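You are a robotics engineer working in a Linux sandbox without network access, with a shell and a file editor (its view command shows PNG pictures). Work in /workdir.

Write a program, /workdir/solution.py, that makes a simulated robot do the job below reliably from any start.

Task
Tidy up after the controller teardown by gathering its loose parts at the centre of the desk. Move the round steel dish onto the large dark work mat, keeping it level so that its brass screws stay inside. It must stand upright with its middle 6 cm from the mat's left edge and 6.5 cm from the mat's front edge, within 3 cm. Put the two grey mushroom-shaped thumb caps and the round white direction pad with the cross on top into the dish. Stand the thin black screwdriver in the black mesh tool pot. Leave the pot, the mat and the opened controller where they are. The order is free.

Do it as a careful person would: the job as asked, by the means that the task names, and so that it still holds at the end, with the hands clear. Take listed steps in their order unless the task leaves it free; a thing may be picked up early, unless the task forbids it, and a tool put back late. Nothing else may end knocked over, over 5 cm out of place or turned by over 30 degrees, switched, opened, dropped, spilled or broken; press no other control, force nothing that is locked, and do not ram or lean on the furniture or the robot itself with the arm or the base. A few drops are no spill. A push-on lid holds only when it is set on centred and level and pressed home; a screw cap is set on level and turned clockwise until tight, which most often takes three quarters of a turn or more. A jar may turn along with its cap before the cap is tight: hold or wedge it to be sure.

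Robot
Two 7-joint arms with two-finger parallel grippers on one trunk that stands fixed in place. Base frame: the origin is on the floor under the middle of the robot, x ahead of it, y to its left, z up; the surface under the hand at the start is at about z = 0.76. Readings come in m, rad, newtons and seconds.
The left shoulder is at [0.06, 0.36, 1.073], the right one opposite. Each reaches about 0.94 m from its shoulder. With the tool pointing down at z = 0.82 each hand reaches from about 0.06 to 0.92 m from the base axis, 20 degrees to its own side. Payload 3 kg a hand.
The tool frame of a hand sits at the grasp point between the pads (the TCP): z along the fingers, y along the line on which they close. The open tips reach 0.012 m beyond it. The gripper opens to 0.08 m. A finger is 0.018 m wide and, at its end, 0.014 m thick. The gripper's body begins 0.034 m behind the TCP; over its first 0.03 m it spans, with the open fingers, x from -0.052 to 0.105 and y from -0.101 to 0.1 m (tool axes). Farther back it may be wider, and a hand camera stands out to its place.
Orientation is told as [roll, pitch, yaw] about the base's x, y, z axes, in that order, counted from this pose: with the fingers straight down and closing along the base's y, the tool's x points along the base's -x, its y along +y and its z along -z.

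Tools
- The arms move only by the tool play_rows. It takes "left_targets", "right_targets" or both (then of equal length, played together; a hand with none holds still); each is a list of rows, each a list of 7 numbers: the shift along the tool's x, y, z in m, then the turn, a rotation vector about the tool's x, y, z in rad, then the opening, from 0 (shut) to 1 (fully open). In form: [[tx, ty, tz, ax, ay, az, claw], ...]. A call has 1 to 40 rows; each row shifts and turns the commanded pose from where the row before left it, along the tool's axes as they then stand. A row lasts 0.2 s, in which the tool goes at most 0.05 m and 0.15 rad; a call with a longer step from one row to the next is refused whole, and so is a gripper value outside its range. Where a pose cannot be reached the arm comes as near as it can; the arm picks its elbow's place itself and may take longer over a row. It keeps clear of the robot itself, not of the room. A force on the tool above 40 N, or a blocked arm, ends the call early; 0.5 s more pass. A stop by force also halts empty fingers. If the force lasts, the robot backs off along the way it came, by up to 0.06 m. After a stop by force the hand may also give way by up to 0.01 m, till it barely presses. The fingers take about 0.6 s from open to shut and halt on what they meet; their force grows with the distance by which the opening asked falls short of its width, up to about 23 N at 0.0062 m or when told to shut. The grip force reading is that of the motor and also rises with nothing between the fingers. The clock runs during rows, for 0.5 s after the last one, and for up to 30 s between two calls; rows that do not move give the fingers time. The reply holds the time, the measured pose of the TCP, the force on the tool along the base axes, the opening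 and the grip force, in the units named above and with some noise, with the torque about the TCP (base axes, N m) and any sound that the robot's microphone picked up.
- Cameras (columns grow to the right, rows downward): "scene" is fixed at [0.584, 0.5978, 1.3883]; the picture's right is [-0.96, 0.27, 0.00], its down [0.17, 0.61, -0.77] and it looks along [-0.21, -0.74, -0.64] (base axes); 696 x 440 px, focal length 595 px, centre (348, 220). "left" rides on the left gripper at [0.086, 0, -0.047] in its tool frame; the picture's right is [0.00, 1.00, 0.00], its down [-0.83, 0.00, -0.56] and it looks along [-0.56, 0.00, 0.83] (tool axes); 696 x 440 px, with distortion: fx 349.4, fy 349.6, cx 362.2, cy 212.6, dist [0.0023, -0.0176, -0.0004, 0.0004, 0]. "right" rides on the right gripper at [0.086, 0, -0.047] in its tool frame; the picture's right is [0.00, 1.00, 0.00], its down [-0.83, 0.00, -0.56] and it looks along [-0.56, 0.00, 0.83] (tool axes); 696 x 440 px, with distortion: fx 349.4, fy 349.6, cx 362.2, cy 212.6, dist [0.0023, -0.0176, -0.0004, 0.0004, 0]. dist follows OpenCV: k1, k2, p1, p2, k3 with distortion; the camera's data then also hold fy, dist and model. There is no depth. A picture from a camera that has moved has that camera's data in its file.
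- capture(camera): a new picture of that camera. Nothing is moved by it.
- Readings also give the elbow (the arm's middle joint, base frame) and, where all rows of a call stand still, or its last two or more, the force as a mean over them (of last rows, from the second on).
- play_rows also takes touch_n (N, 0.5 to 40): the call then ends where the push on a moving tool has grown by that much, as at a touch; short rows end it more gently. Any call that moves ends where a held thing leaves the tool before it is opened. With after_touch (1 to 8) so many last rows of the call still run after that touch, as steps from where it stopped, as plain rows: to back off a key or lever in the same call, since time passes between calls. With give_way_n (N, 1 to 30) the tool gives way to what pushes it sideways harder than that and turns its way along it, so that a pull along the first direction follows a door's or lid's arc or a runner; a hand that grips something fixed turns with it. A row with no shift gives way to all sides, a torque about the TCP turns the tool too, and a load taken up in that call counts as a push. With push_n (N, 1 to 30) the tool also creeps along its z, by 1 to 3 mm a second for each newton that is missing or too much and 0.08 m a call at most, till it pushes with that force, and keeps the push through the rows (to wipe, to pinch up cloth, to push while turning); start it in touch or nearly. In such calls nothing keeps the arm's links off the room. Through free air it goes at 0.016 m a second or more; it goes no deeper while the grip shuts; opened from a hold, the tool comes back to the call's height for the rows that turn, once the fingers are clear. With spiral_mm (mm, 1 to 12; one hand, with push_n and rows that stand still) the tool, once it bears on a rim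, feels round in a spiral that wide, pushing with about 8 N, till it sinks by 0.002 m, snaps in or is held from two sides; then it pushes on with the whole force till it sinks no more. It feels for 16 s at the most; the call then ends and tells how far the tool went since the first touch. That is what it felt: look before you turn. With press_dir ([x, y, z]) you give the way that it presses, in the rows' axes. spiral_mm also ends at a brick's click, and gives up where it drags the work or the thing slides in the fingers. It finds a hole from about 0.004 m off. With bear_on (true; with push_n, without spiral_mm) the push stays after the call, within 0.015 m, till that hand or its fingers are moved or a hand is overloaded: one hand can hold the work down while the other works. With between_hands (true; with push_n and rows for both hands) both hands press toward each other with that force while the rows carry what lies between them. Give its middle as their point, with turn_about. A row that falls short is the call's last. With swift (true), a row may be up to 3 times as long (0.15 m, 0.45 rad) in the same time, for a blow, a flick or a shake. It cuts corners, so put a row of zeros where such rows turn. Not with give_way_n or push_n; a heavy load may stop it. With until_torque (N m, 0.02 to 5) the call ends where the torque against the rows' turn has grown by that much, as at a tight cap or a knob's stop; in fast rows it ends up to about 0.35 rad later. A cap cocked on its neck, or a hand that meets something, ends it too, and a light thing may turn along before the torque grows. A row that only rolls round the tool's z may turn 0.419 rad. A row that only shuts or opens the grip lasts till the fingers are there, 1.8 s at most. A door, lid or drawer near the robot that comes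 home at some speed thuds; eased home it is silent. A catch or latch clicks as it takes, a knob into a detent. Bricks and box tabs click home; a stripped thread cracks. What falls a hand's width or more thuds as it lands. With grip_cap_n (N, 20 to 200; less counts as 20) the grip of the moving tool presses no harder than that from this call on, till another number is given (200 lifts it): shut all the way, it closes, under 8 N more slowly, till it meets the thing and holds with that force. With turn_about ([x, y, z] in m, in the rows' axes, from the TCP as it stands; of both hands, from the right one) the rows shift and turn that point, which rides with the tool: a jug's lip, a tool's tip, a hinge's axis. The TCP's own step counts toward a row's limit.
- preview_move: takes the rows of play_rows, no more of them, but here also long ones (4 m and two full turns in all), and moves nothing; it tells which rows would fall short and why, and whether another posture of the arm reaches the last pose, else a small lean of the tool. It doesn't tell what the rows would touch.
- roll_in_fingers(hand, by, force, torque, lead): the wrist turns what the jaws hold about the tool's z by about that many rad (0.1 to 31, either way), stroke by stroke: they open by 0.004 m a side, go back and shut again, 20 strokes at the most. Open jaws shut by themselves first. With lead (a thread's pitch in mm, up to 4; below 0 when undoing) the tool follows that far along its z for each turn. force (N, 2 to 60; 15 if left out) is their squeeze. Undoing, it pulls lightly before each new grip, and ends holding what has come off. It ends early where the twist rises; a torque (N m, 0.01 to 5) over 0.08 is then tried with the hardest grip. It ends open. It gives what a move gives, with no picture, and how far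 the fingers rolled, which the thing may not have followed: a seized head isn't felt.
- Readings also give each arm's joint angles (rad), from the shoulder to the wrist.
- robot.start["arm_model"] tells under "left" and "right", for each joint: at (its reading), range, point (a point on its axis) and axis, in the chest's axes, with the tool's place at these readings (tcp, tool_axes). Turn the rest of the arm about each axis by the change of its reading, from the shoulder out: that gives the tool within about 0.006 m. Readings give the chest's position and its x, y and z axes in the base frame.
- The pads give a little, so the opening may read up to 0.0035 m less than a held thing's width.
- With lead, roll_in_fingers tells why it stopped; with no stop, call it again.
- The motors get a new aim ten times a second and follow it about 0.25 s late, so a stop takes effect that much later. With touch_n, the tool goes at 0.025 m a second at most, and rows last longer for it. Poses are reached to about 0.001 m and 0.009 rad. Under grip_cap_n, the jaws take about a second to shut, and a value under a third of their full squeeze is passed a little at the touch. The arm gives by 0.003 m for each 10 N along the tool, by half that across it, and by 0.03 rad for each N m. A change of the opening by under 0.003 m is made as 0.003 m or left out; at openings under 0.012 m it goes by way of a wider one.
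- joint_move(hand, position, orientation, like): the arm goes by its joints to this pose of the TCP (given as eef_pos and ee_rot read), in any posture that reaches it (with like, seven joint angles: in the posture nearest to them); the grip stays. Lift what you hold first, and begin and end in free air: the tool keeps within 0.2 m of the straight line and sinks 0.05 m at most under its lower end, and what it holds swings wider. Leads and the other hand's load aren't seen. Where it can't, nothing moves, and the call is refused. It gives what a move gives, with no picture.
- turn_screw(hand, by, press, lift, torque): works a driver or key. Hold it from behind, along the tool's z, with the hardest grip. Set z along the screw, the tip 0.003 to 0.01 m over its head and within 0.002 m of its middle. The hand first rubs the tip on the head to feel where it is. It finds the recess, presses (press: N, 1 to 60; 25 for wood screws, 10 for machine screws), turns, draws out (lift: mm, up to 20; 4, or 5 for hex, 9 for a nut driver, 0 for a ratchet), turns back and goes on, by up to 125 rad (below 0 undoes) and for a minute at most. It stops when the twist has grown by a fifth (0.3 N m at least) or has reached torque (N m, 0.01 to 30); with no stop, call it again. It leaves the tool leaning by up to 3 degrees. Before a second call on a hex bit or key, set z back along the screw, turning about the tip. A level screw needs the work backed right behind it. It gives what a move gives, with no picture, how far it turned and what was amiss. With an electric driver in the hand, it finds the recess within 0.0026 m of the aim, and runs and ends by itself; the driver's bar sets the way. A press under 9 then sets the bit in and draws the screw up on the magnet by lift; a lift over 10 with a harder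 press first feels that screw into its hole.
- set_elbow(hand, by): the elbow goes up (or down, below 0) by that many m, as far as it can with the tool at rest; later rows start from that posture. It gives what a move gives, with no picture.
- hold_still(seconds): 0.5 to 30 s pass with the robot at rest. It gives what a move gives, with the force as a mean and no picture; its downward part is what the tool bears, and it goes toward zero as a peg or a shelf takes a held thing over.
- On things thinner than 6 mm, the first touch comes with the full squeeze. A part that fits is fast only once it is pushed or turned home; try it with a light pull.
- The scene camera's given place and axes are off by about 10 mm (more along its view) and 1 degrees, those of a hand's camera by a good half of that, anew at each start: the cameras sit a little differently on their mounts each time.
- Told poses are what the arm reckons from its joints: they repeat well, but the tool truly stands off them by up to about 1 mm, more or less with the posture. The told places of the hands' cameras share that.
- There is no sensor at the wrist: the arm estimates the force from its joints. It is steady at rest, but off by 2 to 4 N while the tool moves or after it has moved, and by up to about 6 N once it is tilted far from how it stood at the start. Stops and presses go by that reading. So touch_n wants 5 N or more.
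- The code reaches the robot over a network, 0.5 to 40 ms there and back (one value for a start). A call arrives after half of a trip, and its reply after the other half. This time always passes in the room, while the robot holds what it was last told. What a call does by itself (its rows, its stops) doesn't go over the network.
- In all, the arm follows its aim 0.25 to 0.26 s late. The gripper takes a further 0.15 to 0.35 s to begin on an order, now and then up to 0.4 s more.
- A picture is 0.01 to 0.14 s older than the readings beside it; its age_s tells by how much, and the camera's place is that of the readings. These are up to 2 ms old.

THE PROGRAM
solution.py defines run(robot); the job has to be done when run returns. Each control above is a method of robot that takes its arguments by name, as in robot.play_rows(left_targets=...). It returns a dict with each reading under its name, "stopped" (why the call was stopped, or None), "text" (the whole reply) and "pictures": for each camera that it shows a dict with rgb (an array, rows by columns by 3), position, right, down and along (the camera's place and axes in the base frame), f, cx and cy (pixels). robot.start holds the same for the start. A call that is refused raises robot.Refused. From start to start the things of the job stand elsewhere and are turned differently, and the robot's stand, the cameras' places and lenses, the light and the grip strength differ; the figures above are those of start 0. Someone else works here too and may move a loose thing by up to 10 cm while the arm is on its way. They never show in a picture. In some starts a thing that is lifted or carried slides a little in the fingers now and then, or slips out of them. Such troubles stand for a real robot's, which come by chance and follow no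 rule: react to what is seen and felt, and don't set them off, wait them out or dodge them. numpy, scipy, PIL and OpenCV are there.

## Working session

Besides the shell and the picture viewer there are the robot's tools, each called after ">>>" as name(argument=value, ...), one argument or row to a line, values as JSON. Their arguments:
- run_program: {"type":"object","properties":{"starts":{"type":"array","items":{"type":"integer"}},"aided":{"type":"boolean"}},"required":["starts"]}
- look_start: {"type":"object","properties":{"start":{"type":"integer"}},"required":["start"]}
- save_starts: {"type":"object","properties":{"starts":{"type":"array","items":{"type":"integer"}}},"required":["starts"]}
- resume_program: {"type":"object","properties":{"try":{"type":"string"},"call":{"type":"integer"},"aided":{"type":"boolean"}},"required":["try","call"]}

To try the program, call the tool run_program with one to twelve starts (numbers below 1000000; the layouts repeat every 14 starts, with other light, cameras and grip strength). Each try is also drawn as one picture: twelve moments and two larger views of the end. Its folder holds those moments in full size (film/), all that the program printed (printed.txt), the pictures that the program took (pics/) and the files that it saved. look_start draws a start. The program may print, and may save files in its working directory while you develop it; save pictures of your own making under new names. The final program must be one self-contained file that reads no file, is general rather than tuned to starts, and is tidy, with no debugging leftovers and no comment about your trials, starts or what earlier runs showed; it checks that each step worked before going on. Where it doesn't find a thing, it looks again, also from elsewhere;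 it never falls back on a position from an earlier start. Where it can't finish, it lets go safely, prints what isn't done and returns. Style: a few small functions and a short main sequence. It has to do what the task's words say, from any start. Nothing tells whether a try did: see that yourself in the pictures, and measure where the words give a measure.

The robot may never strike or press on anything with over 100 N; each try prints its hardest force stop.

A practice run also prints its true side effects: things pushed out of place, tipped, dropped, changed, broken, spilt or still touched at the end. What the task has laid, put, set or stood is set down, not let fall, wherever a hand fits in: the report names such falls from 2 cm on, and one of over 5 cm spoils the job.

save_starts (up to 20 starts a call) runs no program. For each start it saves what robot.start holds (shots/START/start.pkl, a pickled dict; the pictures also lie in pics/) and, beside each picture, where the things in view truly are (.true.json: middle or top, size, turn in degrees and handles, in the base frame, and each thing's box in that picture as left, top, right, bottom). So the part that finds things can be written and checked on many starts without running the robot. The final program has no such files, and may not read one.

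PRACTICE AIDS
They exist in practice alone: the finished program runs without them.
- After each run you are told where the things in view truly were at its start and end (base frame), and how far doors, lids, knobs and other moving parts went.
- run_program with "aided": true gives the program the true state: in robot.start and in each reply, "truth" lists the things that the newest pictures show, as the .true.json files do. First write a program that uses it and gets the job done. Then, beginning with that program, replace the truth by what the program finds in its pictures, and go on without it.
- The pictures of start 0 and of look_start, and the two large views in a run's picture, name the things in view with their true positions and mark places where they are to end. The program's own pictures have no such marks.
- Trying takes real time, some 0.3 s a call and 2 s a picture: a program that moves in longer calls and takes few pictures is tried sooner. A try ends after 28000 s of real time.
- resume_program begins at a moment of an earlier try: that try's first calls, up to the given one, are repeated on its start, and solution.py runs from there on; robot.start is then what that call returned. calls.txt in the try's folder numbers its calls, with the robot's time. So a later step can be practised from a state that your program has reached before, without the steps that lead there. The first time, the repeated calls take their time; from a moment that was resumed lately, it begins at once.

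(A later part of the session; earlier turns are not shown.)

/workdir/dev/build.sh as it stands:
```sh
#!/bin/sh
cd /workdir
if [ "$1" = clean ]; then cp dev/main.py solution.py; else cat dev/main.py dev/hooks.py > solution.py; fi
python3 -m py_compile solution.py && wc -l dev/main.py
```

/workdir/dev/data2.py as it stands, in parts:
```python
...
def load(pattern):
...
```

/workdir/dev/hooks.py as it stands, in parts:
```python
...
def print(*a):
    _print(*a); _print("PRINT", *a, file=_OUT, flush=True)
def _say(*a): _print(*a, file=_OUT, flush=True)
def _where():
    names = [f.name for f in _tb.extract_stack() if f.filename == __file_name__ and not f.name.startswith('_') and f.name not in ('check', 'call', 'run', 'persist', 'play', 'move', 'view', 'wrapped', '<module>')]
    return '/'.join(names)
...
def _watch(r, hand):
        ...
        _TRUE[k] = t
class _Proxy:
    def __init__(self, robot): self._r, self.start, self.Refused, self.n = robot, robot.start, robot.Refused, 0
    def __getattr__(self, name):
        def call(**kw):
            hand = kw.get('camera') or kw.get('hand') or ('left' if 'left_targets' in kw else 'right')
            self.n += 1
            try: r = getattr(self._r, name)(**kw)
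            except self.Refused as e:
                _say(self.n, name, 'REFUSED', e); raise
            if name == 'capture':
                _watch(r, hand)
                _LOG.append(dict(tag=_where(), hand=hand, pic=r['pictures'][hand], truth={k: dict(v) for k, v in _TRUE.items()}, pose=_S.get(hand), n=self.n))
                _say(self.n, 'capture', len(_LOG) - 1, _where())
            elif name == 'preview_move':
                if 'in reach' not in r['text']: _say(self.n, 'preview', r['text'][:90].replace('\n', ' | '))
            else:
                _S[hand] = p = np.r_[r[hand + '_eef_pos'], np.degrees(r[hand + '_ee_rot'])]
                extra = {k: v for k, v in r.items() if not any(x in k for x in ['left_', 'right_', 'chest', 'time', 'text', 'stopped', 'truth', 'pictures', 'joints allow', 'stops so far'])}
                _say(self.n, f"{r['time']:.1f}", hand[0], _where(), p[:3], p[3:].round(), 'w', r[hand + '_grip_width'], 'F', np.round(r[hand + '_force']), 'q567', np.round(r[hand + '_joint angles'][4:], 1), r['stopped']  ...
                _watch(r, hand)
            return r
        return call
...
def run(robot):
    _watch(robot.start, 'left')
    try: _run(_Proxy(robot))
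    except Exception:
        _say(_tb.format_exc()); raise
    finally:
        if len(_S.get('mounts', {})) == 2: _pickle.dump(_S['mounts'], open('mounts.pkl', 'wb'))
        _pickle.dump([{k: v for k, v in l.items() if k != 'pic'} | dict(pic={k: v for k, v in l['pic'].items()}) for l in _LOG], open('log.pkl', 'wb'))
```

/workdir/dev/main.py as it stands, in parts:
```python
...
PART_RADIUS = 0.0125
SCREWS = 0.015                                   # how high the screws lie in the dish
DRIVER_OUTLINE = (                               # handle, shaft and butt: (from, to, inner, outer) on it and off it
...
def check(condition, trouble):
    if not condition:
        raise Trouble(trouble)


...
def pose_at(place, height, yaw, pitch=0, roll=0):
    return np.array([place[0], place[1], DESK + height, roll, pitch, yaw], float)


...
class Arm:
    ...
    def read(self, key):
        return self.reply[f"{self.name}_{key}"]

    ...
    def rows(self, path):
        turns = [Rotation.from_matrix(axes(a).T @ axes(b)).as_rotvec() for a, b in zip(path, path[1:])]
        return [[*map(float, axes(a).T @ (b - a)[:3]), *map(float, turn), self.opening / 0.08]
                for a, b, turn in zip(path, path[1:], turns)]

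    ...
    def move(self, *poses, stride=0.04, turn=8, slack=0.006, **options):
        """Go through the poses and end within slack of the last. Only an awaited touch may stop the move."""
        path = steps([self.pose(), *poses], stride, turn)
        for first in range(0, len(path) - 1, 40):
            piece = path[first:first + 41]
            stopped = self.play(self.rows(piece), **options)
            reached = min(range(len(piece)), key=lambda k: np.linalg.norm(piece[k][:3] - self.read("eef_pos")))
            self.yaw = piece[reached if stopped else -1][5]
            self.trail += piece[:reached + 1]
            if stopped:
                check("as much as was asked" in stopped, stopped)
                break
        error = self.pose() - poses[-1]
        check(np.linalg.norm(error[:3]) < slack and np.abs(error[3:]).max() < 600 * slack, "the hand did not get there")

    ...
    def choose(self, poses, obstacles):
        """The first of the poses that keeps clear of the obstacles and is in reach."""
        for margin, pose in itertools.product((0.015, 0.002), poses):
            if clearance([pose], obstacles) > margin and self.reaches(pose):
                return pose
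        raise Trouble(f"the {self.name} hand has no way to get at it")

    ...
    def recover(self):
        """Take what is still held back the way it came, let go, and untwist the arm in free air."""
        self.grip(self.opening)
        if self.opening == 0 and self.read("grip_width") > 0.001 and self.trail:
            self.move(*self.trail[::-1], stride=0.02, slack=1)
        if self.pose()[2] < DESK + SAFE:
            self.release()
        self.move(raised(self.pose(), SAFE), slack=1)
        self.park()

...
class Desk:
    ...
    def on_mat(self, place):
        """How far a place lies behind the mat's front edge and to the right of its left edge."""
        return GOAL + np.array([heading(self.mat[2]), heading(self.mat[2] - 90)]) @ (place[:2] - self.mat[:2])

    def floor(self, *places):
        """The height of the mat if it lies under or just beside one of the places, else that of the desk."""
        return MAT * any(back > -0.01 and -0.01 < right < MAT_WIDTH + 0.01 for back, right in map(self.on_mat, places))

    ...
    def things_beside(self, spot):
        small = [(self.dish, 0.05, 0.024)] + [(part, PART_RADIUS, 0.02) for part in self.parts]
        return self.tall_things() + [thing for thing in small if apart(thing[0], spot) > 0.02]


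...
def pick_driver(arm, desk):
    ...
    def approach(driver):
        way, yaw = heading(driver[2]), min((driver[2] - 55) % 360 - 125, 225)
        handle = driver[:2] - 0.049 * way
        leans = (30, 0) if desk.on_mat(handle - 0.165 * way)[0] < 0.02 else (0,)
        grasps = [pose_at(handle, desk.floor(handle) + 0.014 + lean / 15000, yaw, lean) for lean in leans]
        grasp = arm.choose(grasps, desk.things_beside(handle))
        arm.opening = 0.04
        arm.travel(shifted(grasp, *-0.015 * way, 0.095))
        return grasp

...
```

```bash
cd /workdir && python3 - <<'E'
s = open('dev/main.py').read()
a = '''        leans = (30, 0) if desk.on_mat(handle - 0.165 * way)[0] < 0.02 else (0,)
        grasps = [pose_at(handle, desk.floor(handle) + 0.014 + lean / 15000, yaw, lean) for lean in leans]
        grasp = arm.choose(grasps, desk.things_beside(handle))
'''
b = '''        leaning, upright = (pose_at(handle, desk.floor(handle) + height, yaw, lean) for lean, height in ((30, 0.016), (0, 0.014)))
        near_lamp = desk.on_mat(handle - 0.165 * way)[0] > 0.02
        grasp = arm.choose([upright] if near_lamp else [leaning, upright], desk.things_beside(handle))
'''
assert a in s
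open('dev/main.py', 'w').write(s.replace(a, b))
E
dev/build.sh; cat dev/data2.py; for f in runs/011_*/out.txt runs/009_*/out.txt; do grep -h "find_mat" $f | tail -1 | cut -c1-70; done; python3 - <<'E'
import json,glob
for k in range(20):
    T=json.load(open(f'/workdir/shots/{k}/pics/000_scene.true.json'))
    T=[v for v in T.values() if isinstance(v,list)][0]
    print(k,[(t['top'],t['yaw']) for t in T if t['name']=='black work mat'],[(t['centre'],t['yaw']) for t in T if 'screwdriver' in t['name']])
E
```

```text
680 dev/main.py
import sys,glob,pickle,os,re; sys.path.insert(0,'/workdir/dev')
import numpy as np
import main
def load(pattern):
    for f in sorted(glob.glob(f'/workdir/runs/{pattern}/log.pkl')):
        L=pickle.load(open(f,'rb'))
        c=f.replace('log.pkl','mounts.pkl')
        if os.path.exists(c): M=pickle.load(open(c,'rb'))
        else:
            M={}
            for h,y in (('left',0.2),('right',-0.2)):
                P=[l['pic'] for l in L if l['tag'].endswith('survey') and l['hand']==h][:3]
                M[h]=main.camera_mount([main.View(p,np.zeros(6)) for p in P],(0.48,y)) if len(P)==3 else np.zeros(6)
            pickle.dump(M,open(c,'wb'))
        for i,l in enumerate(L):
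            l['mount']=M[l['hand']]; l['run']=f.split('/')[-2]; l['i']=i
            yield l
def view(d): return main.View(d['pic'],d['mount'])
def crop(d,centre,half,height,zoom=3):
    import cv2
    v=view(d); v.grid=main.square(centre,half)
    im=np.exp(np.moveaxis(v.plan(height,0.3)[0],0,-1))[...,::-1]
    return cv2.resize(np.uint8(np.clip(im,0,255)),None,fx=zoom,fy=zoom,interpolation=cv2.INTER_CUBIC)
def sheet(ims,cols,out='/workdir/dev/g.png'):
    import cv2
    ims=list(ims)
    while len(ims)%cols: ims.append(0*ims[0])
    cv2.imwrite(out,np.vstack([np.hstack(ims[i:i+cols]) for i in range(0,len(ims),cols)]))
      find_mat [array([ 0.693, -0.012,  0.627], dtype=float32)] score 
      find_mat [array([0.644, 0.037, 0.58 ], dtype=float32)] score [] 
      find_mat [array([0.694, 0.088, 0.629], dtype=float32)] score [] 
      find_mat [array([0.694, 0.088, 0.628], dtype=float32)] score [] 
      find_mat [array([0.644, 0.036, 0.579], dtype=float32)] score [] 
      find_mat [array([0.695, 0.039, 0.63 ], dtype=float32)] score [] 
      find_mat [array([0.745, 0.036, 0.679], dtype=float32)] score [] 
      find_mat [array([0.643, 0.04 , 0.579], dtype=float32)] score [] 
      find_mat [array([ 0.694, -0.011,  0.629], dtype=float32)] score 
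      find_mat [array([ 0.694, -0.009,  0.629], dtype=float32)] score 
      find_mat [array([ 0.693, -0.012,  0.628], dtype=float32)] score 
      find_mat [array([ 0.693, -0.011,  0.628], dtype=float32)] score 
      find_mat [array([0.744, 0.038, 0.679], dtype=float32)] score [] 
      find_mat [array([0.642, 0.04 , 0.576], dtype=float32)] score [] 
      find_mat [array([ 0.695, -0.013,  0.63 ], dtype=float32)] score 
      find_mat [array([ 0.692, -0.013,  0.626], dtype=float32)] score 
      find_mat [array([ 0.694, -0.013,  0.628], dtype=float32)] score 
      find_mat [array([ 0.692, -0.011,  0.627], dtype=float32)] score 
      find_mat [array([0.744, 0.089, 0.679], dtype=float32)] score [] 
      find_mat [array([ 0.746, -0.014,  0.681], dtype=float32)] score 
0 [([0.693, -0.01, 0.763], -90.0)] [([0.697, -0.187, 0.769], 161.0)]
1 [([0.643, 0.04, 0.763], -90.0)] [([0.647, -0.137, 0.769], 161.0)]
2 [([0.693, 0.09, 0.763], -90.0)] [([0.697, -0.087, 0.769], 161.0)]
3 [([0.693, 0.09, 0.763], -90.0)] [([0.697, -0.087, 0.769], 161.0)]
4 [([0.643, 0.04, 0.763], -90.0)] [([0.647, -0.137, 0.769], 161.0)]
5 [([0.693, 0.04, 0.763], -90.0)] [([0.697, -0.137, 0.769], 161.0)]
6 [([0.743, 0.04, 0.763], -90.0)] [([0.747, -0.137, 0.769], 161.0)]
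7 [([0.643, 0.04, 0.763], -90.0)] [([0.647, -0.137, 0.769], 161.0)]
8 [([0.693, -0.01, 0.763], -90.0)] [([0.697, -0.187, 0.769], 161.0)]
9 [([0.693, -0.01, 0.763], -90.0)] [([0.697, -0.187, 0.769], 161.0)]
10 [([0.693, -0.01, 0.763], -90.0)] [([0.697, -0.187, 0.769], 161.0)]
11 [([0.693, -0.01, 0.763], -90.0)] [([0.697, -0.187, 0.769], 161.0)]
12 [([0.743, 0.09, 0.763], -90.0)] [([0.747, -0.087, 0.769], 161.0)]
13 [([0.743, -0.01, 0.763], -90.0)] [([0.747, -0.187, 0.769], 161.0)]
14 [([0.693, -0.01, 0.763], -90.0)] [([0.697, -0.187, 0.769], 161.0)]
15 [([0.643, 0.04, 0.763], -90.0)] [([0.647, -0.137, 0.769], 161.0)]
16 [([0.693, 0.09, 0.763], -90.0)] [([0.697, -0.087, 0.769], 161.0)]
17 [([0.693, 0.09, 0.763], -90.0)] [([0.697, -0.087, 0.769], 161.0)]
18 [([0.643, 0.04, 0.763], -90.0)] [([0.647, -0.137, 0.769], 161.0)]
19 [([0.693, 0.04, 0.763], -90.0)] [([0.697, -0.137, 0.769], 161.0)]
```

>>> run_program(
  starts=[40,41,42,43,44,45],
  aided=true,
)

```text
start 40: the program ran to its end; ended at 190 s after 113 calls; force stops 0; side effects: none; picture: runs/017_start40/film.png
truly, at the start (base frame, m): screw dish middle [0.582, 0.298, 0.772], turned 87.0 degrees; black work mat top [0.743, 0.09, 0.763], turned -90.0 degrees; black precision screwdriver middle [0.747, -0.087, 0.769], turned 161.0 degrees; tool pot middle [0.452, -0.313, 0.809], turned 151.0 degrees; white direction pad middle [0.646, -0.037, 0.764], turned 51.0 degrees; used thumb cap middle [0.643, 0.089, 0.77], turned 32.0 degrees; used thumb cap middle [0.449, 0.073, 0.77], turned 156.0 degrees; repair card middle [0.71, 0.43, 0.76], turned -86.0 degrees; foam swab middle [0.762, -0.225, 0.763], turned -8.0 degrees; green thumbstick board middle [0.74, -0.345, 0.772],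 turned -85.0 degrees; silicone heat mat middle [0.738, -0.338, 0.761], turned -88.0 degrees
truly, at the end (base frame, m): screw dish middle [0.744, 0.091, 0.775], turned 95.0 degrees; black work mat top [0.743, 0.09, 0.763], turned -90.0 degrees; black precision screwdriver middle [0.454, -0.337, 0.829], turned 129.0 degrees; tool pot middle [0.452, -0.313, 0.809], turned 151.0 degrees; white direction pad middle [0.759, 0.107, 0.781], turned 112.0 degrees; used thumb cap middle [0.754, 0.079, 0.787], turned -22.0 degrees; used thumb cap middle [0.726, 0.09, 0.787], turned -161.0 degrees
truly, parts that move: soldering temperature dial turns from 0 (shut) to 250 (open) degrees: 130 at the start, 130 to 130 on the way, 130 at the end; soldering station switch slides from 0 (shut) to 10 (open) mm: 0 at the start, 0 to 0 on the way, 0 at the end; inner thumbstick turns from 0 (shut) to 22 (open) degrees: 0 at the start, 0 to 0 on the way, 0 at the end; right trigger turns from 0 (shut) to 18 (open) degrees: -0 at the start, -0 to -0 on the way, -0 at the end; parts scale tare button slides from 0 (shut) to 2 (open) mm: -0 at the start, -0 to -0 on the way, -0 at the end; left trigger turns from 0 (shut) to 18 (open) degrees: -0 at the start, -0 to -0 on the way, -0 at the end; outer thumbstick turns from 0 (shut) to 22 (open) degrees: 0 at the start, 0 to 0 on the way, 0 at the end; right bumper button slides from 0 (shut) to 1 (open) mm: -0 at the start, -0 to -0 on the way, -0 at the end

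start 41: the program ran to its end; ended at 194 s after 113 calls; force stops 0; side effects: none; picture: runs/017_start41/film.png
truly, at the start (base frame, m): screw dish middle [0.673, 0.214, 0.772], turned -79.0 degrees; black work mat top [0.743, -0.01, 0.763], turned -90.0 degrees; black precision screwdriver middle [0.747, -0.187, 0.769], turned 161.0 degrees; tool pot middle [0.546, -0.117, 0.809], turned 55.0 degrees; white direction pad middle [0.515, 0.054, 0.764], turned -107.0 degrees; used thumb cap middle [0.622, 0.0, 0.77], turned 146.0 degrees; used thumb cap middle [0.439, -0.145, 0.77], turned 26.0 degrees; red battery lead middle [0.814, -0.138, 0.794]; repair card middle [0.71, 0.33, 0.76], turned -86.0 degrees; grey-faced rumble motor middle [0.789, -0.132, 0.772], turned -86.0 degrees; pouch battery middle [0.797, -0.105, 0.773], turned -62.0 degrees; foam swab middle [0.762, -0.326, 0.763], turned -8.0 degrees; right trigger middle [0.863, -0.177, 0.8], turned to -0.0 degrees (shut 0.0, open 18.0); opened game controller middle [0.841, -0.122, 0.792], turned -107.0 degrees; work mat middle [0.803, -0.103, 0.761], turned -90.0 degrees; silver-faced rumble motor middle [0.811, -0.082, 0.772], turned -94.0 degrees
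truly, at the end (base frame, m): screw dish middle [0.743, -0.009, 0.775], turned -82.0 degrees; black work mat top [0.743, -0.01, 0.763], turned -90.0 degrees; black precision screwdriver middle [0.559, -0.139, 0.829], turned 133.0 degrees; tool pot middle [0.546, -0.118, 0.809], turned 55.0 degrees; white direction pad middle [0.722, -0.007, 0.782], turned -77.0 degrees; used thumb cap middle [0.749, -0.027, 0.787], turned 67.0 degrees; used thumb cap middle [0.758, 0.0, 0.787], turned 75.0 degrees
truly, parts that move: right trigger turns from 0 (shut) to 18 (open) degrees: -0 at the start, -0 to -0 on the way, -0 at the end; soldering temperature dial turns from 0 (shut) to 250 (open) degrees: 130 at the start, 130 to 130 on the way, 130 at the end; soldering station switch slides from 0 (shut) to 10 (open) mm: 0 at the start, 0 to 0 on the way, 0 at the end; inner thumbstick turns from 0 (shut) to 22 (open) degrees: 0 at the start, 0 to 0 on the way, 0 at the end; parts scale tare button slides from 0 (shut) to 2 (open) mm: -0 at the start, -0 to -0 on the way, -0 at the end; outer thumbstick turns from 0 (shut) to 22 (open) degrees: 0 at the start, 0 to 0 on the way, 0 at the end; right bumper button slides from 0 (shut) to 1 (open) mm: -0 at the start, -0 to -0 on the way, -0 at the end; right paddle microswitch button slides from 0 (shut) to 1 (open) mm: -0 at the start, -0 to -0 on the way, -0 at the end

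start 42: the program ran to its end; ended at 198 s after 113 calls; force stops 0; side effects: none; picture: runs/017_start42/film.png
truly, at the start (base frame, m): screw dish middle [0.541, -0.027, 0.772], turned -68.0 degrees; black work mat top [0.693, -0.01, 0.763], turned -90.0 degrees; black precision screwdriver middle [0.697, -0.187, 0.769], turned 161.0 degrees; tool pot middle [0.552, -0.385, 0.809], turned 171.0 degrees; white direction pad middle [0.476, 0.188, 0.764], turned 113.0 degrees; used thumb cap middle [0.429, 0.116, 0.77], turned 39.0 degrees; used thumb cap middle [0.453, -0.134, 0.77], turned 62.0 degrees; green thumbstick board middle [0.69, -0.445, 0.772], turned -85.0 degrees; foam swab middle [0.712, -0.325, 0.763], turned -8.0 degrees; silicone heat mat middle [0.688, -0.438, 0.761], turned -88.0 degrees; right motor lead middle [0.751, -0.146, 0.792]; red battery lead middle [0.764, -0.138, 0.794]; soldering station switch middle [0.815, -0.515, 0.833], slid to 0.0 (shut 0.0, open 0.01); right trigger middle [0.813, -0.177, 0.8], turned to -0.0 degrees (shut 0.0, open 18.0); grey-faced rumble motor middle [0.739, -0.132, 0.772], turned -86.0 degrees; soldering temperature dial middle [0.783, -0.5, 0.78], turned to 130.0 degrees (shut 0.0, open 250.0)
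truly, at the end (base frame, m): screw dish middle [0.693, -0.008, 0.775], turned -69.0 degrees; black work mat top [0.693, -0.01, 0.763], turned -90.0 degrees; black precision screwdriver middle [0.552, -0.41, 0.829], turned 103.0 degrees; tool pot middle [0.552, -0.386, 0.809], turned 172.0 degrees; white direction pad middle [0.711, 0.006, 0.782], turned 152.0 degrees; used thumb cap middle [0.675, -0.01, 0.787], turned 61.0 degrees; used thumb cap middle [0.699, -0.025, 0.787], turned 39.0 degrees; repair card middle [0.66, 0.33, 0.76], turned -86.0 degrees; green thumbstick board middle [0.69, -0.445, 0.772], turned -85.0 degrees
truly, parts that move: soldering station switch slides from 0 (shut) to 10 (open) mm: 0 at the start, 0 to 0 on the way, 0 at the end; right trigger turns from 0 (shut) to 18 (open) degrees: -0 at the start, -0 to -0 on the way, -0 at the end; soldering temperature dial turns from 0 (shut) to 250 (open) degrees: 130 at the start, 130 to 130 on the way, 130 at the end; inner thumbstick turns from 0 (shut) to 22 (open) degrees: 0 at the start, 0 to 0 on the way, 0 at the end; parts scale tare button slides from 0 (shut) to 2 (open) mm: -0 at the start, -0 to -0 on the way, -0 at the end; right bumper button slides from 0 (shut) to 1 (open) mm: -0 at the start, -0 to -0 on the way, -0 at the end; right paddle microswitch button slides from 0 (shut) to 1 (open) mm: -0 at the start, -0 to -0 on the way, -0 at the end; right trigger microswitch button slides from 0 (shut) to 1 (open) mm: -0 at the start, -0 to -0 on the way, -0 at the end

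start 43: the program ran to its end; ended at 263 s after 152 calls; force stops 1, the hardest at 40 N; side effects: none; picture: runs/017_start43/film.png
truly, at the start (base frame, m): screw dish middle [0.52, 0.295, 0.772], turned -172.0 degrees; black work mat top [0.643, 0.04, 0.763], turned -90.0 degrees; black precision screwdriver middle [0.647, -0.137, 0.769], turned 161.0 degrees; tool pot middle [0.368, -0.273, 0.809], turned -145.0 degrees; white direction pad middle [0.538, -0.073, 0.764], turned 144.0 degrees; used thumb cap middle [0.378, -0.042, 0.77], turned 178.0 degrees; used thumb cap middle [0.496, -0.149, 0.77], turned -18.0 degrees; right motor lead middle [0.701, -0.096, 0.792]; red battery lead middle [0.714, -0.088, 0.794]; right trigger middle [0.763, -0.127, 0.8], turned to -0.0 degrees (shut 0.0, open 18.0); grey-faced rumble motor middle [0.689, -0.082, 0.772], turned -86.0 degrees; opened game controller middle [0.741, -0.071, 0.792], turned -107.0 degrees; pouch battery middle [0.697, -0.055, 0.773], turned -62.0 degrees; left motor lead middle [0.721, -0.034, 0.789]; right bumper button middle [0.768, -0.122, 0.783], slid to -0.0 (shut 0.0, open 0.001); foam swab middle [0.662, -0.275, 0.763], turned -8.0 degrees
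truly, at the end (base frame, m): screw dish middle [0.644, 0.038, 0.775], turned -175.0 degrees; black work mat top [0.643, 0.04, 0.763], turned -90.0 degrees; black precision screwdriver middle [0.375, -0.295, 0.828], turned 136.0 degrees; tool pot middle [0.368, -0.273, 0.809], turned -145.0 degrees; white direction pad middle [0.661, 0.052, 0.781], turned -144.0 degrees; used thumb cap middle [0.647, 0.024, 0.787], turned 141.0 degrees; used thumb cap middle [0.622, 0.04, 0.787], turned 18.0 degrees; repair card middle [0.61, 0.38, 0.76], turned -86.0 degrees; green thumbstick board middle [0.64, -0.395, 0.772], turned -85.0 degrees; silicone heat mat middle [0.638, -0.388, 0.761], turned -88.0 degrees; soldering iron cord middle [0.621, -0.518, 0.766]; soldering iron middle [0.655, -0.58, 0.798], turned 90.0 degrees
truly, parts that move: right trigger turns from 0 (shut) to 18 (open) degrees: -0 at the start, -0 to -0 on the way, -0 at the end; right bumper button slides from 0 (shut) to 1 (open) mm: -0 at the start, -0 to -0 on the way, -0 at the end; parts scale tare button slides from 0 (shut) to 2 (open) mm: -0 at the start, -0 to -0 on the way, -0 at the end; soldering station switch slides from 0 (shut) to 10 (open) mm: 0 at the start, 0 to 0 on the way, 0 at the end; soldering temperature dial turns from 0 (shut) to 250 (open) degrees: 130 at the start, 130 to 130 on the way, 130 at the end; inner thumbstick turns from 0 (shut) to 22 (open) degrees: 0 at the start, 0 to 0 on the way, 0 at the end; left trigger turns from 0 (shut) to 18 (open) degrees: -0 at the start, -0 to -0 on the way, -0 at the end; charge key slides from 0 (shut) to 2 (open) mm: -0 at the start, -0 to -0 on the way, -0 at the end
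Trouble in putting the parts in the dish: stopped in row 7 (left hand): the force on the tool passed its limit at 40 N (the readings are from after the stop); the commanded pose is now the measured one

start 44: the program ran to its end; ended at 220 s after 133 calls; force stops 0; side effects: none; picture: runs/017_start44/film.png
truly, at the start (base frame, m): screw dish middle [0.566, 0.309, 0.772], turned -176.0 degrees; black work mat top [0.693, 0.09, 0.763], turned -90.0 degrees; black precision screwdriver middle [0.697, -0.087, 0.769], turned 161.0 degrees; tool pot middle [0.437, -0.239, 0.809], turned 33.0 degrees; white direction pad middle [0.498, 0.198, 0.764], turned -59.0 degrees; used thumb cap middle [0.552, -0.016, 0.77], turned -141.0 degrees; used thumb cap middle [0.609, -0.009, 0.77], turned 47.0 degrees; red battery lead middle [0.764, -0.038, 0.794]; foam swab middle [0.712, -0.225, 0.763], turned -8.0 degrees; right trigger middle [0.813, -0.077, 0.8], turned to -0.0 degrees (shut 0.0, open 18.0); grey-faced rumble motor middle [0.739, -0.032, 0.772], turned -86.0 degrees; green thumbstick board middle [0.69, -0.345, 0.772], turned -85.0 degrees; opened game controller middle [0.791, -0.021, 0.792], turned -107.0 degrees; silicone heat mat middle [0.688, -0.338, 0.761], turned -88.0 degrees; pouch battery middle [0.747, -0.005, 0.773], turned -62.0 degrees
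truly, at the end (base frame, m): screw dish middle [0.692, 0.091, 0.775], turned -177.0 degrees; black work mat top [0.693, 0.09, 0.763], turned -90.0 degrees; black precision screwdriver middle [0.446, -0.262, 0.829], turned 123.0 degrees; tool pot middle [0.437, -0.24, 0.809], turned 33.0 degrees; white direction pad middle [0.709, 0.104, 0.781], turned -12.0 degrees; used thumb cap middle [0.672, 0.09, 0.787], turned -110.0 degrees; used thumb cap middle [0.699, 0.076, 0.787], turned -2.0 degrees; repair card middle [0.66, 0.43, 0.76], turned -86.0 degrees; soldering iron cord middle [0.671, -0.468, 0.766]; soldering iron middle [0.705, -0.53, 0.798], turned 90.0 degrees
truly, parts that move: right trigger turns from 0 (shut) to 18 (open) degrees: -0 at the start, -0 to -0 on the way, -0 at the end; soldering station switch slides from 0 (shut) to 10 (open) mm: 0 at the start, 0 to 0 on the way, 0 at the end; soldering temperature dial turns from 0 (shut) to 250 (open) degrees: 130 at the start, 130 to 130 on the way, 130 at the end; parts scale tare button slides from 0 (shut) to 2 (open) mm: -0 at the start, -0 to -0 on the way, -0 at the end; inner thumbstick turns from 0 (shut) to 22 (open) degrees: 0 at the start, 0 to 0 on the way, 0 at the end; left trigger turns from 0 (shut) to 18 (open) degrees: -0 at the start, -0 to -0 on the way, -0 at the end; outer thumbstick turns from 0 (shut) to 22 (open) degrees: 0 at the start, 0 to 0 on the way, 0 at the end; right bumper button slides from 0 (shut) to 1 (open) mm: -0 at the start, -0 to -0 on the way, -0 at the end
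Trouble in putting the parts in the dish: the fingers missed the part

start 45: the program ran to its end; ended at 206 s after 113 calls; force stops 0; side effects: none; picture: runs/017_start45/film.png
truly, at the start (base frame, m): screw dish middle [0.54, 0.426, 0.772], turned 101.0 degrees; black work mat top [0.693, 0.09, 0.763], turned -90.0 degrees; black precision screwdriver middle [0.697, -0.087, 0.769], turned 161.0 degrees; tool pot middle [0.516, -0.409, 0.809], turned -38.0 degrees; white direction pad middle [0.537, 0.283, 0.764], turned 149.0 degrees; used thumb cap middle [0.401, 0.181, 0.77], turned 106.0 degrees; used thumb cap middle [0.362, 0.036, 0.77], turned 149.0 degrees; right motor lead middle [0.751, -0.046, 0.792]; red battery lead middle [0.764, -0.038, 0.794]; grey-faced rumble motor middle [0.739, -0.032, 0.772], turned -86.0 degrees; left motor lead middle [0.771, 0.016, 0.789]; pouch battery middle [0.747, -0.005, 0.773], turned -62.0 degrees; opened game controller middle [0.791, -0.021, 0.792], turned -107.0 degrees; right trigger middle [0.813, -0.077, 0.8], turned to -0.0 degrees (shut 0.0, open 18.0); silver-faced rumble motor middle [0.761, 0.019, 0.772], turned -94.0 degrees; work mat middle [0.753, -0.003, 0.761], turned -90.0 degrees
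truly, at the end (base frame, m): screw dish middle [0.691, 0.09, 0.775], turned 100.0 degrees; black work mat top [0.693, 0.09, 0.763], turned -90.0 degrees; black precision screwdriver middle [0.515, -0.435, 0.829], turned 100.0 degrees; tool pot middle [0.516, -0.411, 0.809], turned -37.0 degrees; white direction pad middle [0.698, 0.076, 0.781], turned 67.0 degrees; used thumb cap middle [0.672, 0.089, 0.787], turned 115.0 degrees; used thumb cap middle [0.708, 0.102, 0.787], turned -145.0 degrees; repair card middle [0.66, 0.43, 0.76], turned -86.0 degrees; soldering iron cord middle [0.671, -0.468, 0.766]; soldering iron middle [0.705, -0.53, 0.798], turned 90.0 degrees
truly, parts that move: right trigger turns from 0 (shut) to 18 (open) degrees: -0 at the start, -0 to -0 on the way, -0 at the end; parts scale tare button slides from 0 (shut) to 2 (open) mm: -0 at the start, -0 to -0 on the way, -0 at the end; soldering station switch slides from 0 (shut) to 10 (open) mm: 0 at the start, 0 to 0 on the way, 0 at the end; soldering temperature dial turns from 0 (shut) to 250 (open) degrees: 130 at the start, 130 to 130 on the way, 130 at the end; inner thumbstick turns from 0 (shut) to 22 (open) degrees: 0 at the start, 0 to 0 on the way, 0 at the end; left trigger turns from 0 (shut) to 18 (open) degrees: -0 at the start, -0 to -0 on the way, -0 at the end; outer thumbstick turns from 0 (shut) to 22 (open) degrees: 0 at the start, 0 to 0 on the way, 0 at the end; right bumper button slides from 0 (shut) to 1 (open) mm: -0 at the start, -0 to -0 on the way, -0 at the end
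```

```bash
cd /workdir && python3 dev/summ2.py '017_*'; grep -n -B14 -A22 "passed its limit" runs/017_start43/out.txt | cut -c1-260
```

```text
017_start40 #108 slide dish [ 1. -2. -2.]
017_start41 #108 slide dish [ 0. -2. -2.]
017_start42 
017_start43 #68 gather_parts/drop_off_part STOP stopped in row 7 (left hand): the force on the tool passed its limit at 40 N (the readings are from after the stop); the commanded | Trouble in putting the parts in the dish: stopped in row 7 (left hand): th | #70 recover moved pad [0.542 0.156 0.813] tilt 1 | #71 recover STOP stopped in row 28 (left hand): the held thing left the tool; the commanded pose is now the measured one | #71 recover moved pad [ 0.536 -0.072  0.764] tilt 0 | #146 slide dish [0. 2. 3.] | #147 slide dish [ 1. -3. -2.]
017_start44 #35 gather_parts/pick_part moved pad [0.429 0.131 0.764] tilt 0 | Trouble in putting the parts in the dish: the fingers missed the part
017_start45 #43 slide pad [ 3. -0.  0.]
118-58 93.5 l gather_parts/pick_part/close_in/approach/travel [ 0.538 -0.074  0.84 ] [  0.  -0. -27.] w 0.0415 F [-0.  1.  0.] q567 [-0.6  0.8  0.6]  
119-59 capture 23 gather_parts/pick_part/close_in
120-      find_parts [array([ 0.498, -0.154]), array([ 0.539, -0.075])] score [] err [array([ 1.9, -4.9]), array([ 1.2, -2.1])]
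121-60 96.4 l gather_parts/pick_part [ 0.538 -0.075  0.783] [  0.  -0. -27.] w 0.0415 F [0. 0. 1.] q567 [-0.7  0.7  0.7]  
122-61 98.6 l gather_parts/pick_part/take/grip [ 0.538 -0.074  0.783] [  0.  -0. -27.] w 0.0 F [0. 1. 1.] q567 [-0.7  0.7  0.7]  
123-62 99.9 l gather_parts/pick_part/grip [ 0.538 -0.074  0.783] [  0.  -0. -27.] w 0.0417 F [-0.  0.  1.] q567 [-0.7  0.7  0.7]  
124-63 100.8 l gather_parts/pick_part [ 0.537 -0.073  0.774] [  0.  -0. -27.] w 0.0417 F [-0. -1.  0.] q567 [-0.7  0.7  0.7]  
125-64 102.6 l gather_parts/pick_part/take/grip [ 0.537 -0.073  0.774] [  0.  -0. -27.] w 0.0232 F [0. 1. 1.] q567 [-0.7  0.7  0.7]  
126-65 106.3 l gather_parts/drop_off_part/close_in/approach [0.543 0.297 0.823] [0. 0. 5.] w 0.0232 F [-1.  0.  0.] q567 [-0.4  0.4  0.5]  
127-        T pad [0.543, 0.298, 0.814] yaw 177.0 tilt 0 in tool [0.    0.001 0.009]
128-66 capture 24 gather_parts/drop_off_part/close_in
129-      find_dish [array([0.521, 0.295])] score [0.62 0.12 0.11 0.1 ] err [1.3 0.3]
130-67 107.3 l gather_parts/drop_off_part [0.5   0.293 0.819] [-0. -0.  5.] w 0.0232 F [ 1. -0.  0.] q567 [-0.4  0.4  0.5]  
131-        T pad [0.5, 0.294, 0.81] yaw 176.0 tilt 0 in tool [0.    0.001 0.009]
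132:68 109.6 l gather_parts/drop_off_part [0.501 0.293 0.79 ] [-0. -0.  5.] w 0.0232 F [-1.  0.  2.] q567 [-0.6  0.3  0.6] stopped in row 7 (left hand): the force on the tool passed its limit at 40 N (the readings are from after the stop); the commanded pose i
133-        T pad [0.501, 0.294, 0.78] yaw 177.0 tilt 1 in tool [-0.     0.001  0.01 ]
134:PRINT Trouble in putting the parts in the dish: stopped in row 7 (left hand): the force on the tool passed its limit at 40 N (the readings are from after the stop); the commanded pose is now the measured one
135-69 110.5 l recover/grip [0.5   0.293 0.79 ] [-0. -0.  5.] w 0.0232 F [-1.  0.  0.] q567 [-0.6  0.3  0.6]  
136-70 119.0 l recover [0.542 0.155 0.822] [ 0.  0. -7.] w 0.0231 F [-1.  1. -1.] q567 [-0.5  0.5  0.6]  
137-        T pad [0.542, 0.156, 0.813] yaw 165.0 tilt 1 in tool [0.    0.001 0.009]
138-71 125.0 l recover [ 0.539 -0.073  0.796] [ -0.  -0. -27.] w 0.0154 F [1. 1. 1.] q567 [-0.6  0.7  0.6] stopped in row 28 (left hand): the held thing left the tool; the commanded pose is now the measured one 
139-        T pad [0.536, -0.072, 0.764] yaw 156.0 tilt 0 in tool [ 0.003 -0.     0.032]
140-72 128.9 l gather_parts/look_into_dish/seek/look_at/travel [0.524 0.296 0.96 ] [-0.  9. -0.] w 0.0 F [ 0. -0.  0.] q567 [0.  0.9 0.1]  
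141-73 capture 25 gather_parts/look_into_dish/seek/look_at
142-      find_dish [array([0.521, 0.296])] score [0.64 0.22 0.17 0.15] err [0.7 0.8]
143-      parts_in_dish [array([0.525, 0.278])] score [0.47 0.28 0.2  0.16] err 
144-74 132.5 l gather_parts/pick_part/seek/look_at/travel [ 0.508 -0.15   0.956] [ 1. 10.  0.] w 0.0 F [ 0.  2. -0.] q567 [-0.3  1.2  1. ]  
145-75 capture 26 gather_parts/pick_part/seek/look_at
146-      find_parts [array([ 0.535, -0.074]), array([ 0.497, -0.149])] score [] err [array([-0.6, -1.6]), array([ 1.3, -0.5])]
147-77 135.5 l gather_parts/pick_part/close_in/approach/travel [ 0.497 -0.151  0.84 ] [ -1.  -0. -35.] w 0.0421 F [-1.  0. -1.] q567 [-0.7  0.9  0.6]  
148-78 capture 27 gather_parts/pick_part/close_in
149-      find_parts [array([ 0.498, -0.151]), array([ 0.535, -0.074])] score [] err [array([ 2.5, -1.7]), array([-0.5, -2. ])]
150-79 138.4 l gather_parts/pick_part [ 0.498 -0.149  0.783] [ -0.   0. -34.] w 0.0421 F [0. 1. 1.] q567 [-0.7  0.8  0.7]  
151-80 140.7 l gather_parts/pick_part/take/grip [ 0.498 -0.15   0.783] [  0.   0. -34.] w 0.0077 F [-0.  0.  0.] q567 [-0.7  0.8  0.7]  
152-81 145.0 l gather_parts/drop_off_part/close_in/approach [0.547 0.298 0.831] [ 0. -0.  5.] w 0.0077 F [-1. -0. -1.] q567 [-0.4  0.5  0.5]  
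153-        T cap1 [0.545, 0.298, 0.819] yaw 20.0 tilt 1 in tool [0.002 0.    0.012]
154-82 capture 28 gather_parts/drop_off_part/close_in
155-      find_dish [array([0.521, 0.295])] score [0.68 0.13 0.11 0.1 ] err [0.7 0.2]
156-83 146.1 l gather_parts/drop_off_part [0.5   0.294 0.828] [-0.  0.  5.] w 0.0077 F [ 0.  1. -0.] q567 [-0.4  0.4  0.5]  
```

```bash
cd /workdir && grep -n -B16 -A14 "PRINT Trouble" runs/017_start44/out.txt | cut -c1-230; for f in runs/017_*/out.txt; do grep -h "find_mat" $f | tail -1 | cut -c1-70; grep -h camera_mount $f; done
```

```text
63-29 capture 12 gather_parts/look_into_dish/seek/look_at
64-      find_dish [array([0.566, 0.309])] score [0.68 0.21 0.16 0.16] err [0.2 0.2]
65-      parts_in_dish [] score [0.24 0.22 0.19] err 
66-30 50.4 l gather_parts/pick_part/seek/look_at/travel [0.508 0.196 0.959] [ 0. 10. -0.] w 0.0799 F [-3.  1. -2.] q567 [0.  1.  0.3]  
67-31 capture 13 gather_parts/pick_part/seek/look_at
68-      find_parts [array([0.497, 0.197])] score [] err [array([-1.1, -0.8])]
69-33 52.6 l gather_parts/pick_part/close_in/approach/travel [0.497 0.197 0.841] [-0.  0. -5.] w 0.0419 F [-1.  1.  1.] q567 [-0.2  0.4  0.4]  
70-34 capture 14 gather_parts/pick_part/close_in
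71-      find_parts [array([0.496, 0.197])] score [] err [array([-2. , -0.9])]
72-35 56.2 l gather_parts/pick_part [0.496 0.196 0.783] [-0.  0. -5.] w 0.0419 F [-1.  2.  2.] q567 [-0.4  0.3  0.5]  
73-        T pad [0.429, 0.131, 0.764] yaw -62.0 tilt 0 in tool [ 0.061 -0.07   0.019]
74-36 58.9 l gather_parts/pick_part/take/grip [0.496 0.196 0.783] [-0.  0. -6.] w 0.0 F [-1.  1.  1.] q567 [-0.4  0.3  0.5]  
75-37 60.2 l gather_parts/pick_part/grip [0.496 0.196 0.783] [-0.  0. -6.] w 0.0422 F [-1.  1.  1.] q567 [-0.4  0.3  0.5]  
76-38 61.1 l gather_parts/pick_part [0.497 0.198 0.774] [ 0. -0. -6.] w 0.0422 F [-1.  1.  1.] q567 [-0.4  0.3  0.6]  
77-39 64.0 l gather_parts/pick_part/take/grip [0.497 0.198 0.774] [ 0. -0. -6.] w 0.0 F [-1.  1.  1.] q567 [-0.4  0.3  0.6]  
78-40 65.3 l gather_parts/pick_part/grip [0.497 0.198 0.774] [ 0. -0. -6.] w 0.0419 F [-1.  1.  1.] q567 [-0.4  0.3  0.6]  
79:PRINT Trouble in putting the parts in the dish: the fingers missed the part
80-41 66.2 l recover/grip [0.497 0.198 0.774] [ 0. -0. -6.] w 0.0419 F [-1.  1.  1.] q567 [-0.4  0.3  0.6]  
81-42 67.5 l recover/release/grip [0.497 0.198 0.774] [ 0. -0. -6.] w 0.0538 F [-1.  1.  1.] q567 [-0.4  0.3  0.6]  
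82-43 69.2 l recover/release [0.496 0.197 0.844] [ 0. -0. -6.] w 0.0538 F [-1.  0. -1.] q567 [-0.2  0.4  0.4]  
83-44 70.3 l recover [0.496 0.197 0.941] [ 0. -0. -6.] w 0.0538 F [-0.  2. -1.] q567 [0.  0.7 0.2]  
84-45 73.0 l recover/park/travel [0.38 0.4  1.09] [ 0. -0.  0.] w 0.0538 F [-2. -1. -0.] q567 [ 0.1  1.2 -0.2]  
85-46 75.5 l gather_parts/look_into_dish/seek/look_at/travel [0.558 0.309 0.958] [0. 5. 0.] w 0.0538 F [-2.  2.  1.] q567 [-0.   0.9  0.1]  
86-47 capture 15 gather_parts/look_into_dish/seek/look_at
87-      find_dish [array([0.567, 0.309])] score [0.68 0.21 0.15 0.15] err [0.7 0.2]
88-      parts_in_dish [] score [0.25 0.21 0.2  0.11] err 
89-48 78.2 l gather_parts/pick_part/seek/look_at/travel [ 0.589 -0.011  0.96 ] [-0.  1. -0.] w 0.0538 F [-1. -1.  0.] q567 [-0.2  1.   0.7]  
90-49 capture 16 gather_parts/pick_part/seek/look_at
91-      find_parts [array([ 0.609, -0.01 ]), array([ 0.552, -0.017])] score [] err [array([ 0.4, -0.8]), array([ 0.2, -0.7])]
92-51 80.7 l gather_parts/pick_part/close_in/approach/travel [ 0.61  -0.009  0.839] [  0.   0. -19.] w 0.0419 F [1. 1. 0.] q567 [-0.4  0.8  0.5]  
93-52 capture 17 gather_parts/pick_part/close_in
      find_mat [array([0.744, 0.091, 0.   ], dtype=float32)] score [] 
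      camera_mount [-0.001 -0.001  0.005 -0.013 -0.001 -0.004] score [] err 
      camera_mount [ 0.001  0.     0.012 -0.009  0.006  0.005] score [] err 
      find_mat [array([ 0.744, -0.011,  0.   ], dtype=float32)] score 
      camera_mount [ 0.002  0.005  0.005  0.007  0.01  -0.008] score [] err 
      camera_mount [-0.     0.003 -0.002  0.004  0.011 -0.   ] score [] err 
      find_mat [array([ 0.694, -0.012,  0.   ], dtype=float32)] score 
      camera_mount [-0.002 -0.001  0.005  0.009  0.008  0.006] score [] err 
      camera_mount [-0.002  0.001  0.007 -0.011 -0.009  0.012] score [] err 
      find_mat [array([0.644, 0.038, 0.   ], dtype=float32)] score [] 
      camera_mount [ 0.002 -0.006  0.001 -0.003 -0.002 -0.003] score [] err 
      camera_mount [-0.003 -0.002 -0.004 -0.019  0.008 -0.01 ] score [] err 
      find_mat [array([0.694, 0.088, 0.   ], dtype=float32)] score [] 
      camera_mount [-0.002 -0.001  0.004 -0.001 -0.006  0.016] score [] err 
      camera_mount [ 0.001 -0.009  0.006 -0.002  0.005 -0.005] score [] err 
      find_mat [array([0.694, 0.089, 0.   ], dtype=float32)] score [] 
      camera_mount [ 0.003  0.004 -0.002  0.013 -0.004  0.006] score [] err 
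      camera_mount [ 0.001 -0.003 -0.002 -0.013 -0.009  0.   ] score [] err 
```

```bash
cd /workdir && python3 - <<'E'
s = open('dev/main.py').read()
def rep(a, b, n=1):
    global s
    assert s.count(a) == n, (s.count(a), a)
    s = s.replace(a, b)
rep('''                check("as much as was asked" in stopped, stopped)
''', '''                check("touch_n" in options and "left the tool" not in stopped, stopped)
''')
rep('SCREWS = 0.015 ', 'SCREWS = 0.017 ')
rep('''            self.move(*self.trail[::-1], stride=0.02, slack=1)
''', '''            with contextlib.suppress(Trouble):
                self.move(*self.trail[::-1], stride=0.02, slack=1)
''')
open('dev/main.py', 'w').write(s)

s = open('dev/hooks.py').read()
rep('''            try: r = getattr(self._r, name)(**kw)
''', '''            try: r = _fault(self._r, hand, kw) if name == 'play_rows' and _due(kw, hand) else getattr(self._r, name)(**kw)
''')
rep('''class _Proxy:
''', '''_FAULTS = {}
_PLAN = {}
def _plan(robot):
    global _RNG
    _RNG = np.random.default_rng(int(robot.start['pictures']['scene']['rgb'].sum()))
    for tag, most in _FAULTS.items(): _PLAN[tag] = int(_RNG.integers(1, most + 1))
def _due(kw, hand):
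    w = _where()
    if w in _PLAN and kw[hand + '_targets'][0][6] == 0 and len(kw[hand + '_targets']) > 4:
        _PLAN[w] -= 1
        return _PLAN[w] == 0
def _fault(robot, hand, kw):
    key = hand + '_targets'; rows = kw[key]
    r = robot.play_rows(**{key: rows[:int(_RNG.integers(2, len(rows)))]})
    _say('PRINT FAULT', _where(), r[hand + '_eef_pos'])
    robot.play_rows(**{key: [[0] * 6 + [0.4]] * 3})
    r = dict(robot.play_rows(**{key: [[0] * 7] * 2}))
    r['stopped'] = 'injected: the held thing left the tool'
    return r
class _Proxy:
''')
rep('''    _watch(robot.start, 'left')
''', '''    _watch(robot.start, 'left'); _plan(robot)
''')
open('dev/hooks.py', 'w').write(s)
E
cat > dev/build.sh <<'E'
#!/bin/sh
cd /workdir
if [ "$1" = clean ]; then cp dev/main.py solution.py; else cat dev/main.py dev/hooks.py > solution.py; echo "$1" >> solution.py; fi
python3 -m py_compile solution.py && wc -l dev/main.py
E
dev/build.sh "_FAULTS.update({'gather_parts/drop_off_part/close_in/approach': 3, 'stand_driver/close_in/approach/travel': 1, 'move_dish': 2})"; grep -h -o "stopped in row.*" runs/*/out.txt | sed 's/row [0-9]*//; s/[0-9.]* N/X N/g' | cut -c1-150 | sort | uniq -c
```

```text
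681 dev/main.py
      2 stopped in  (left hand): the force on the tool changed by as much as was asked; the commanded pose now lies on the row's line, as far along as the too
      9 stopped in  (left hand): the force on the tool passed its limit at X N (the readings are from after the stop); the commanded pose is now the measured 
      1 stopped in  (left hand): the held thing left the tool; the commanded pose is now the measured one
      2 stopped in  (left hand): the held thing left the tool; the commanded pose is now the measured one 
     28 stopped in  (right hand): the force on the tool changed by as much as was asked; the commanded pose now lies on the row's line, as far along as the to
```

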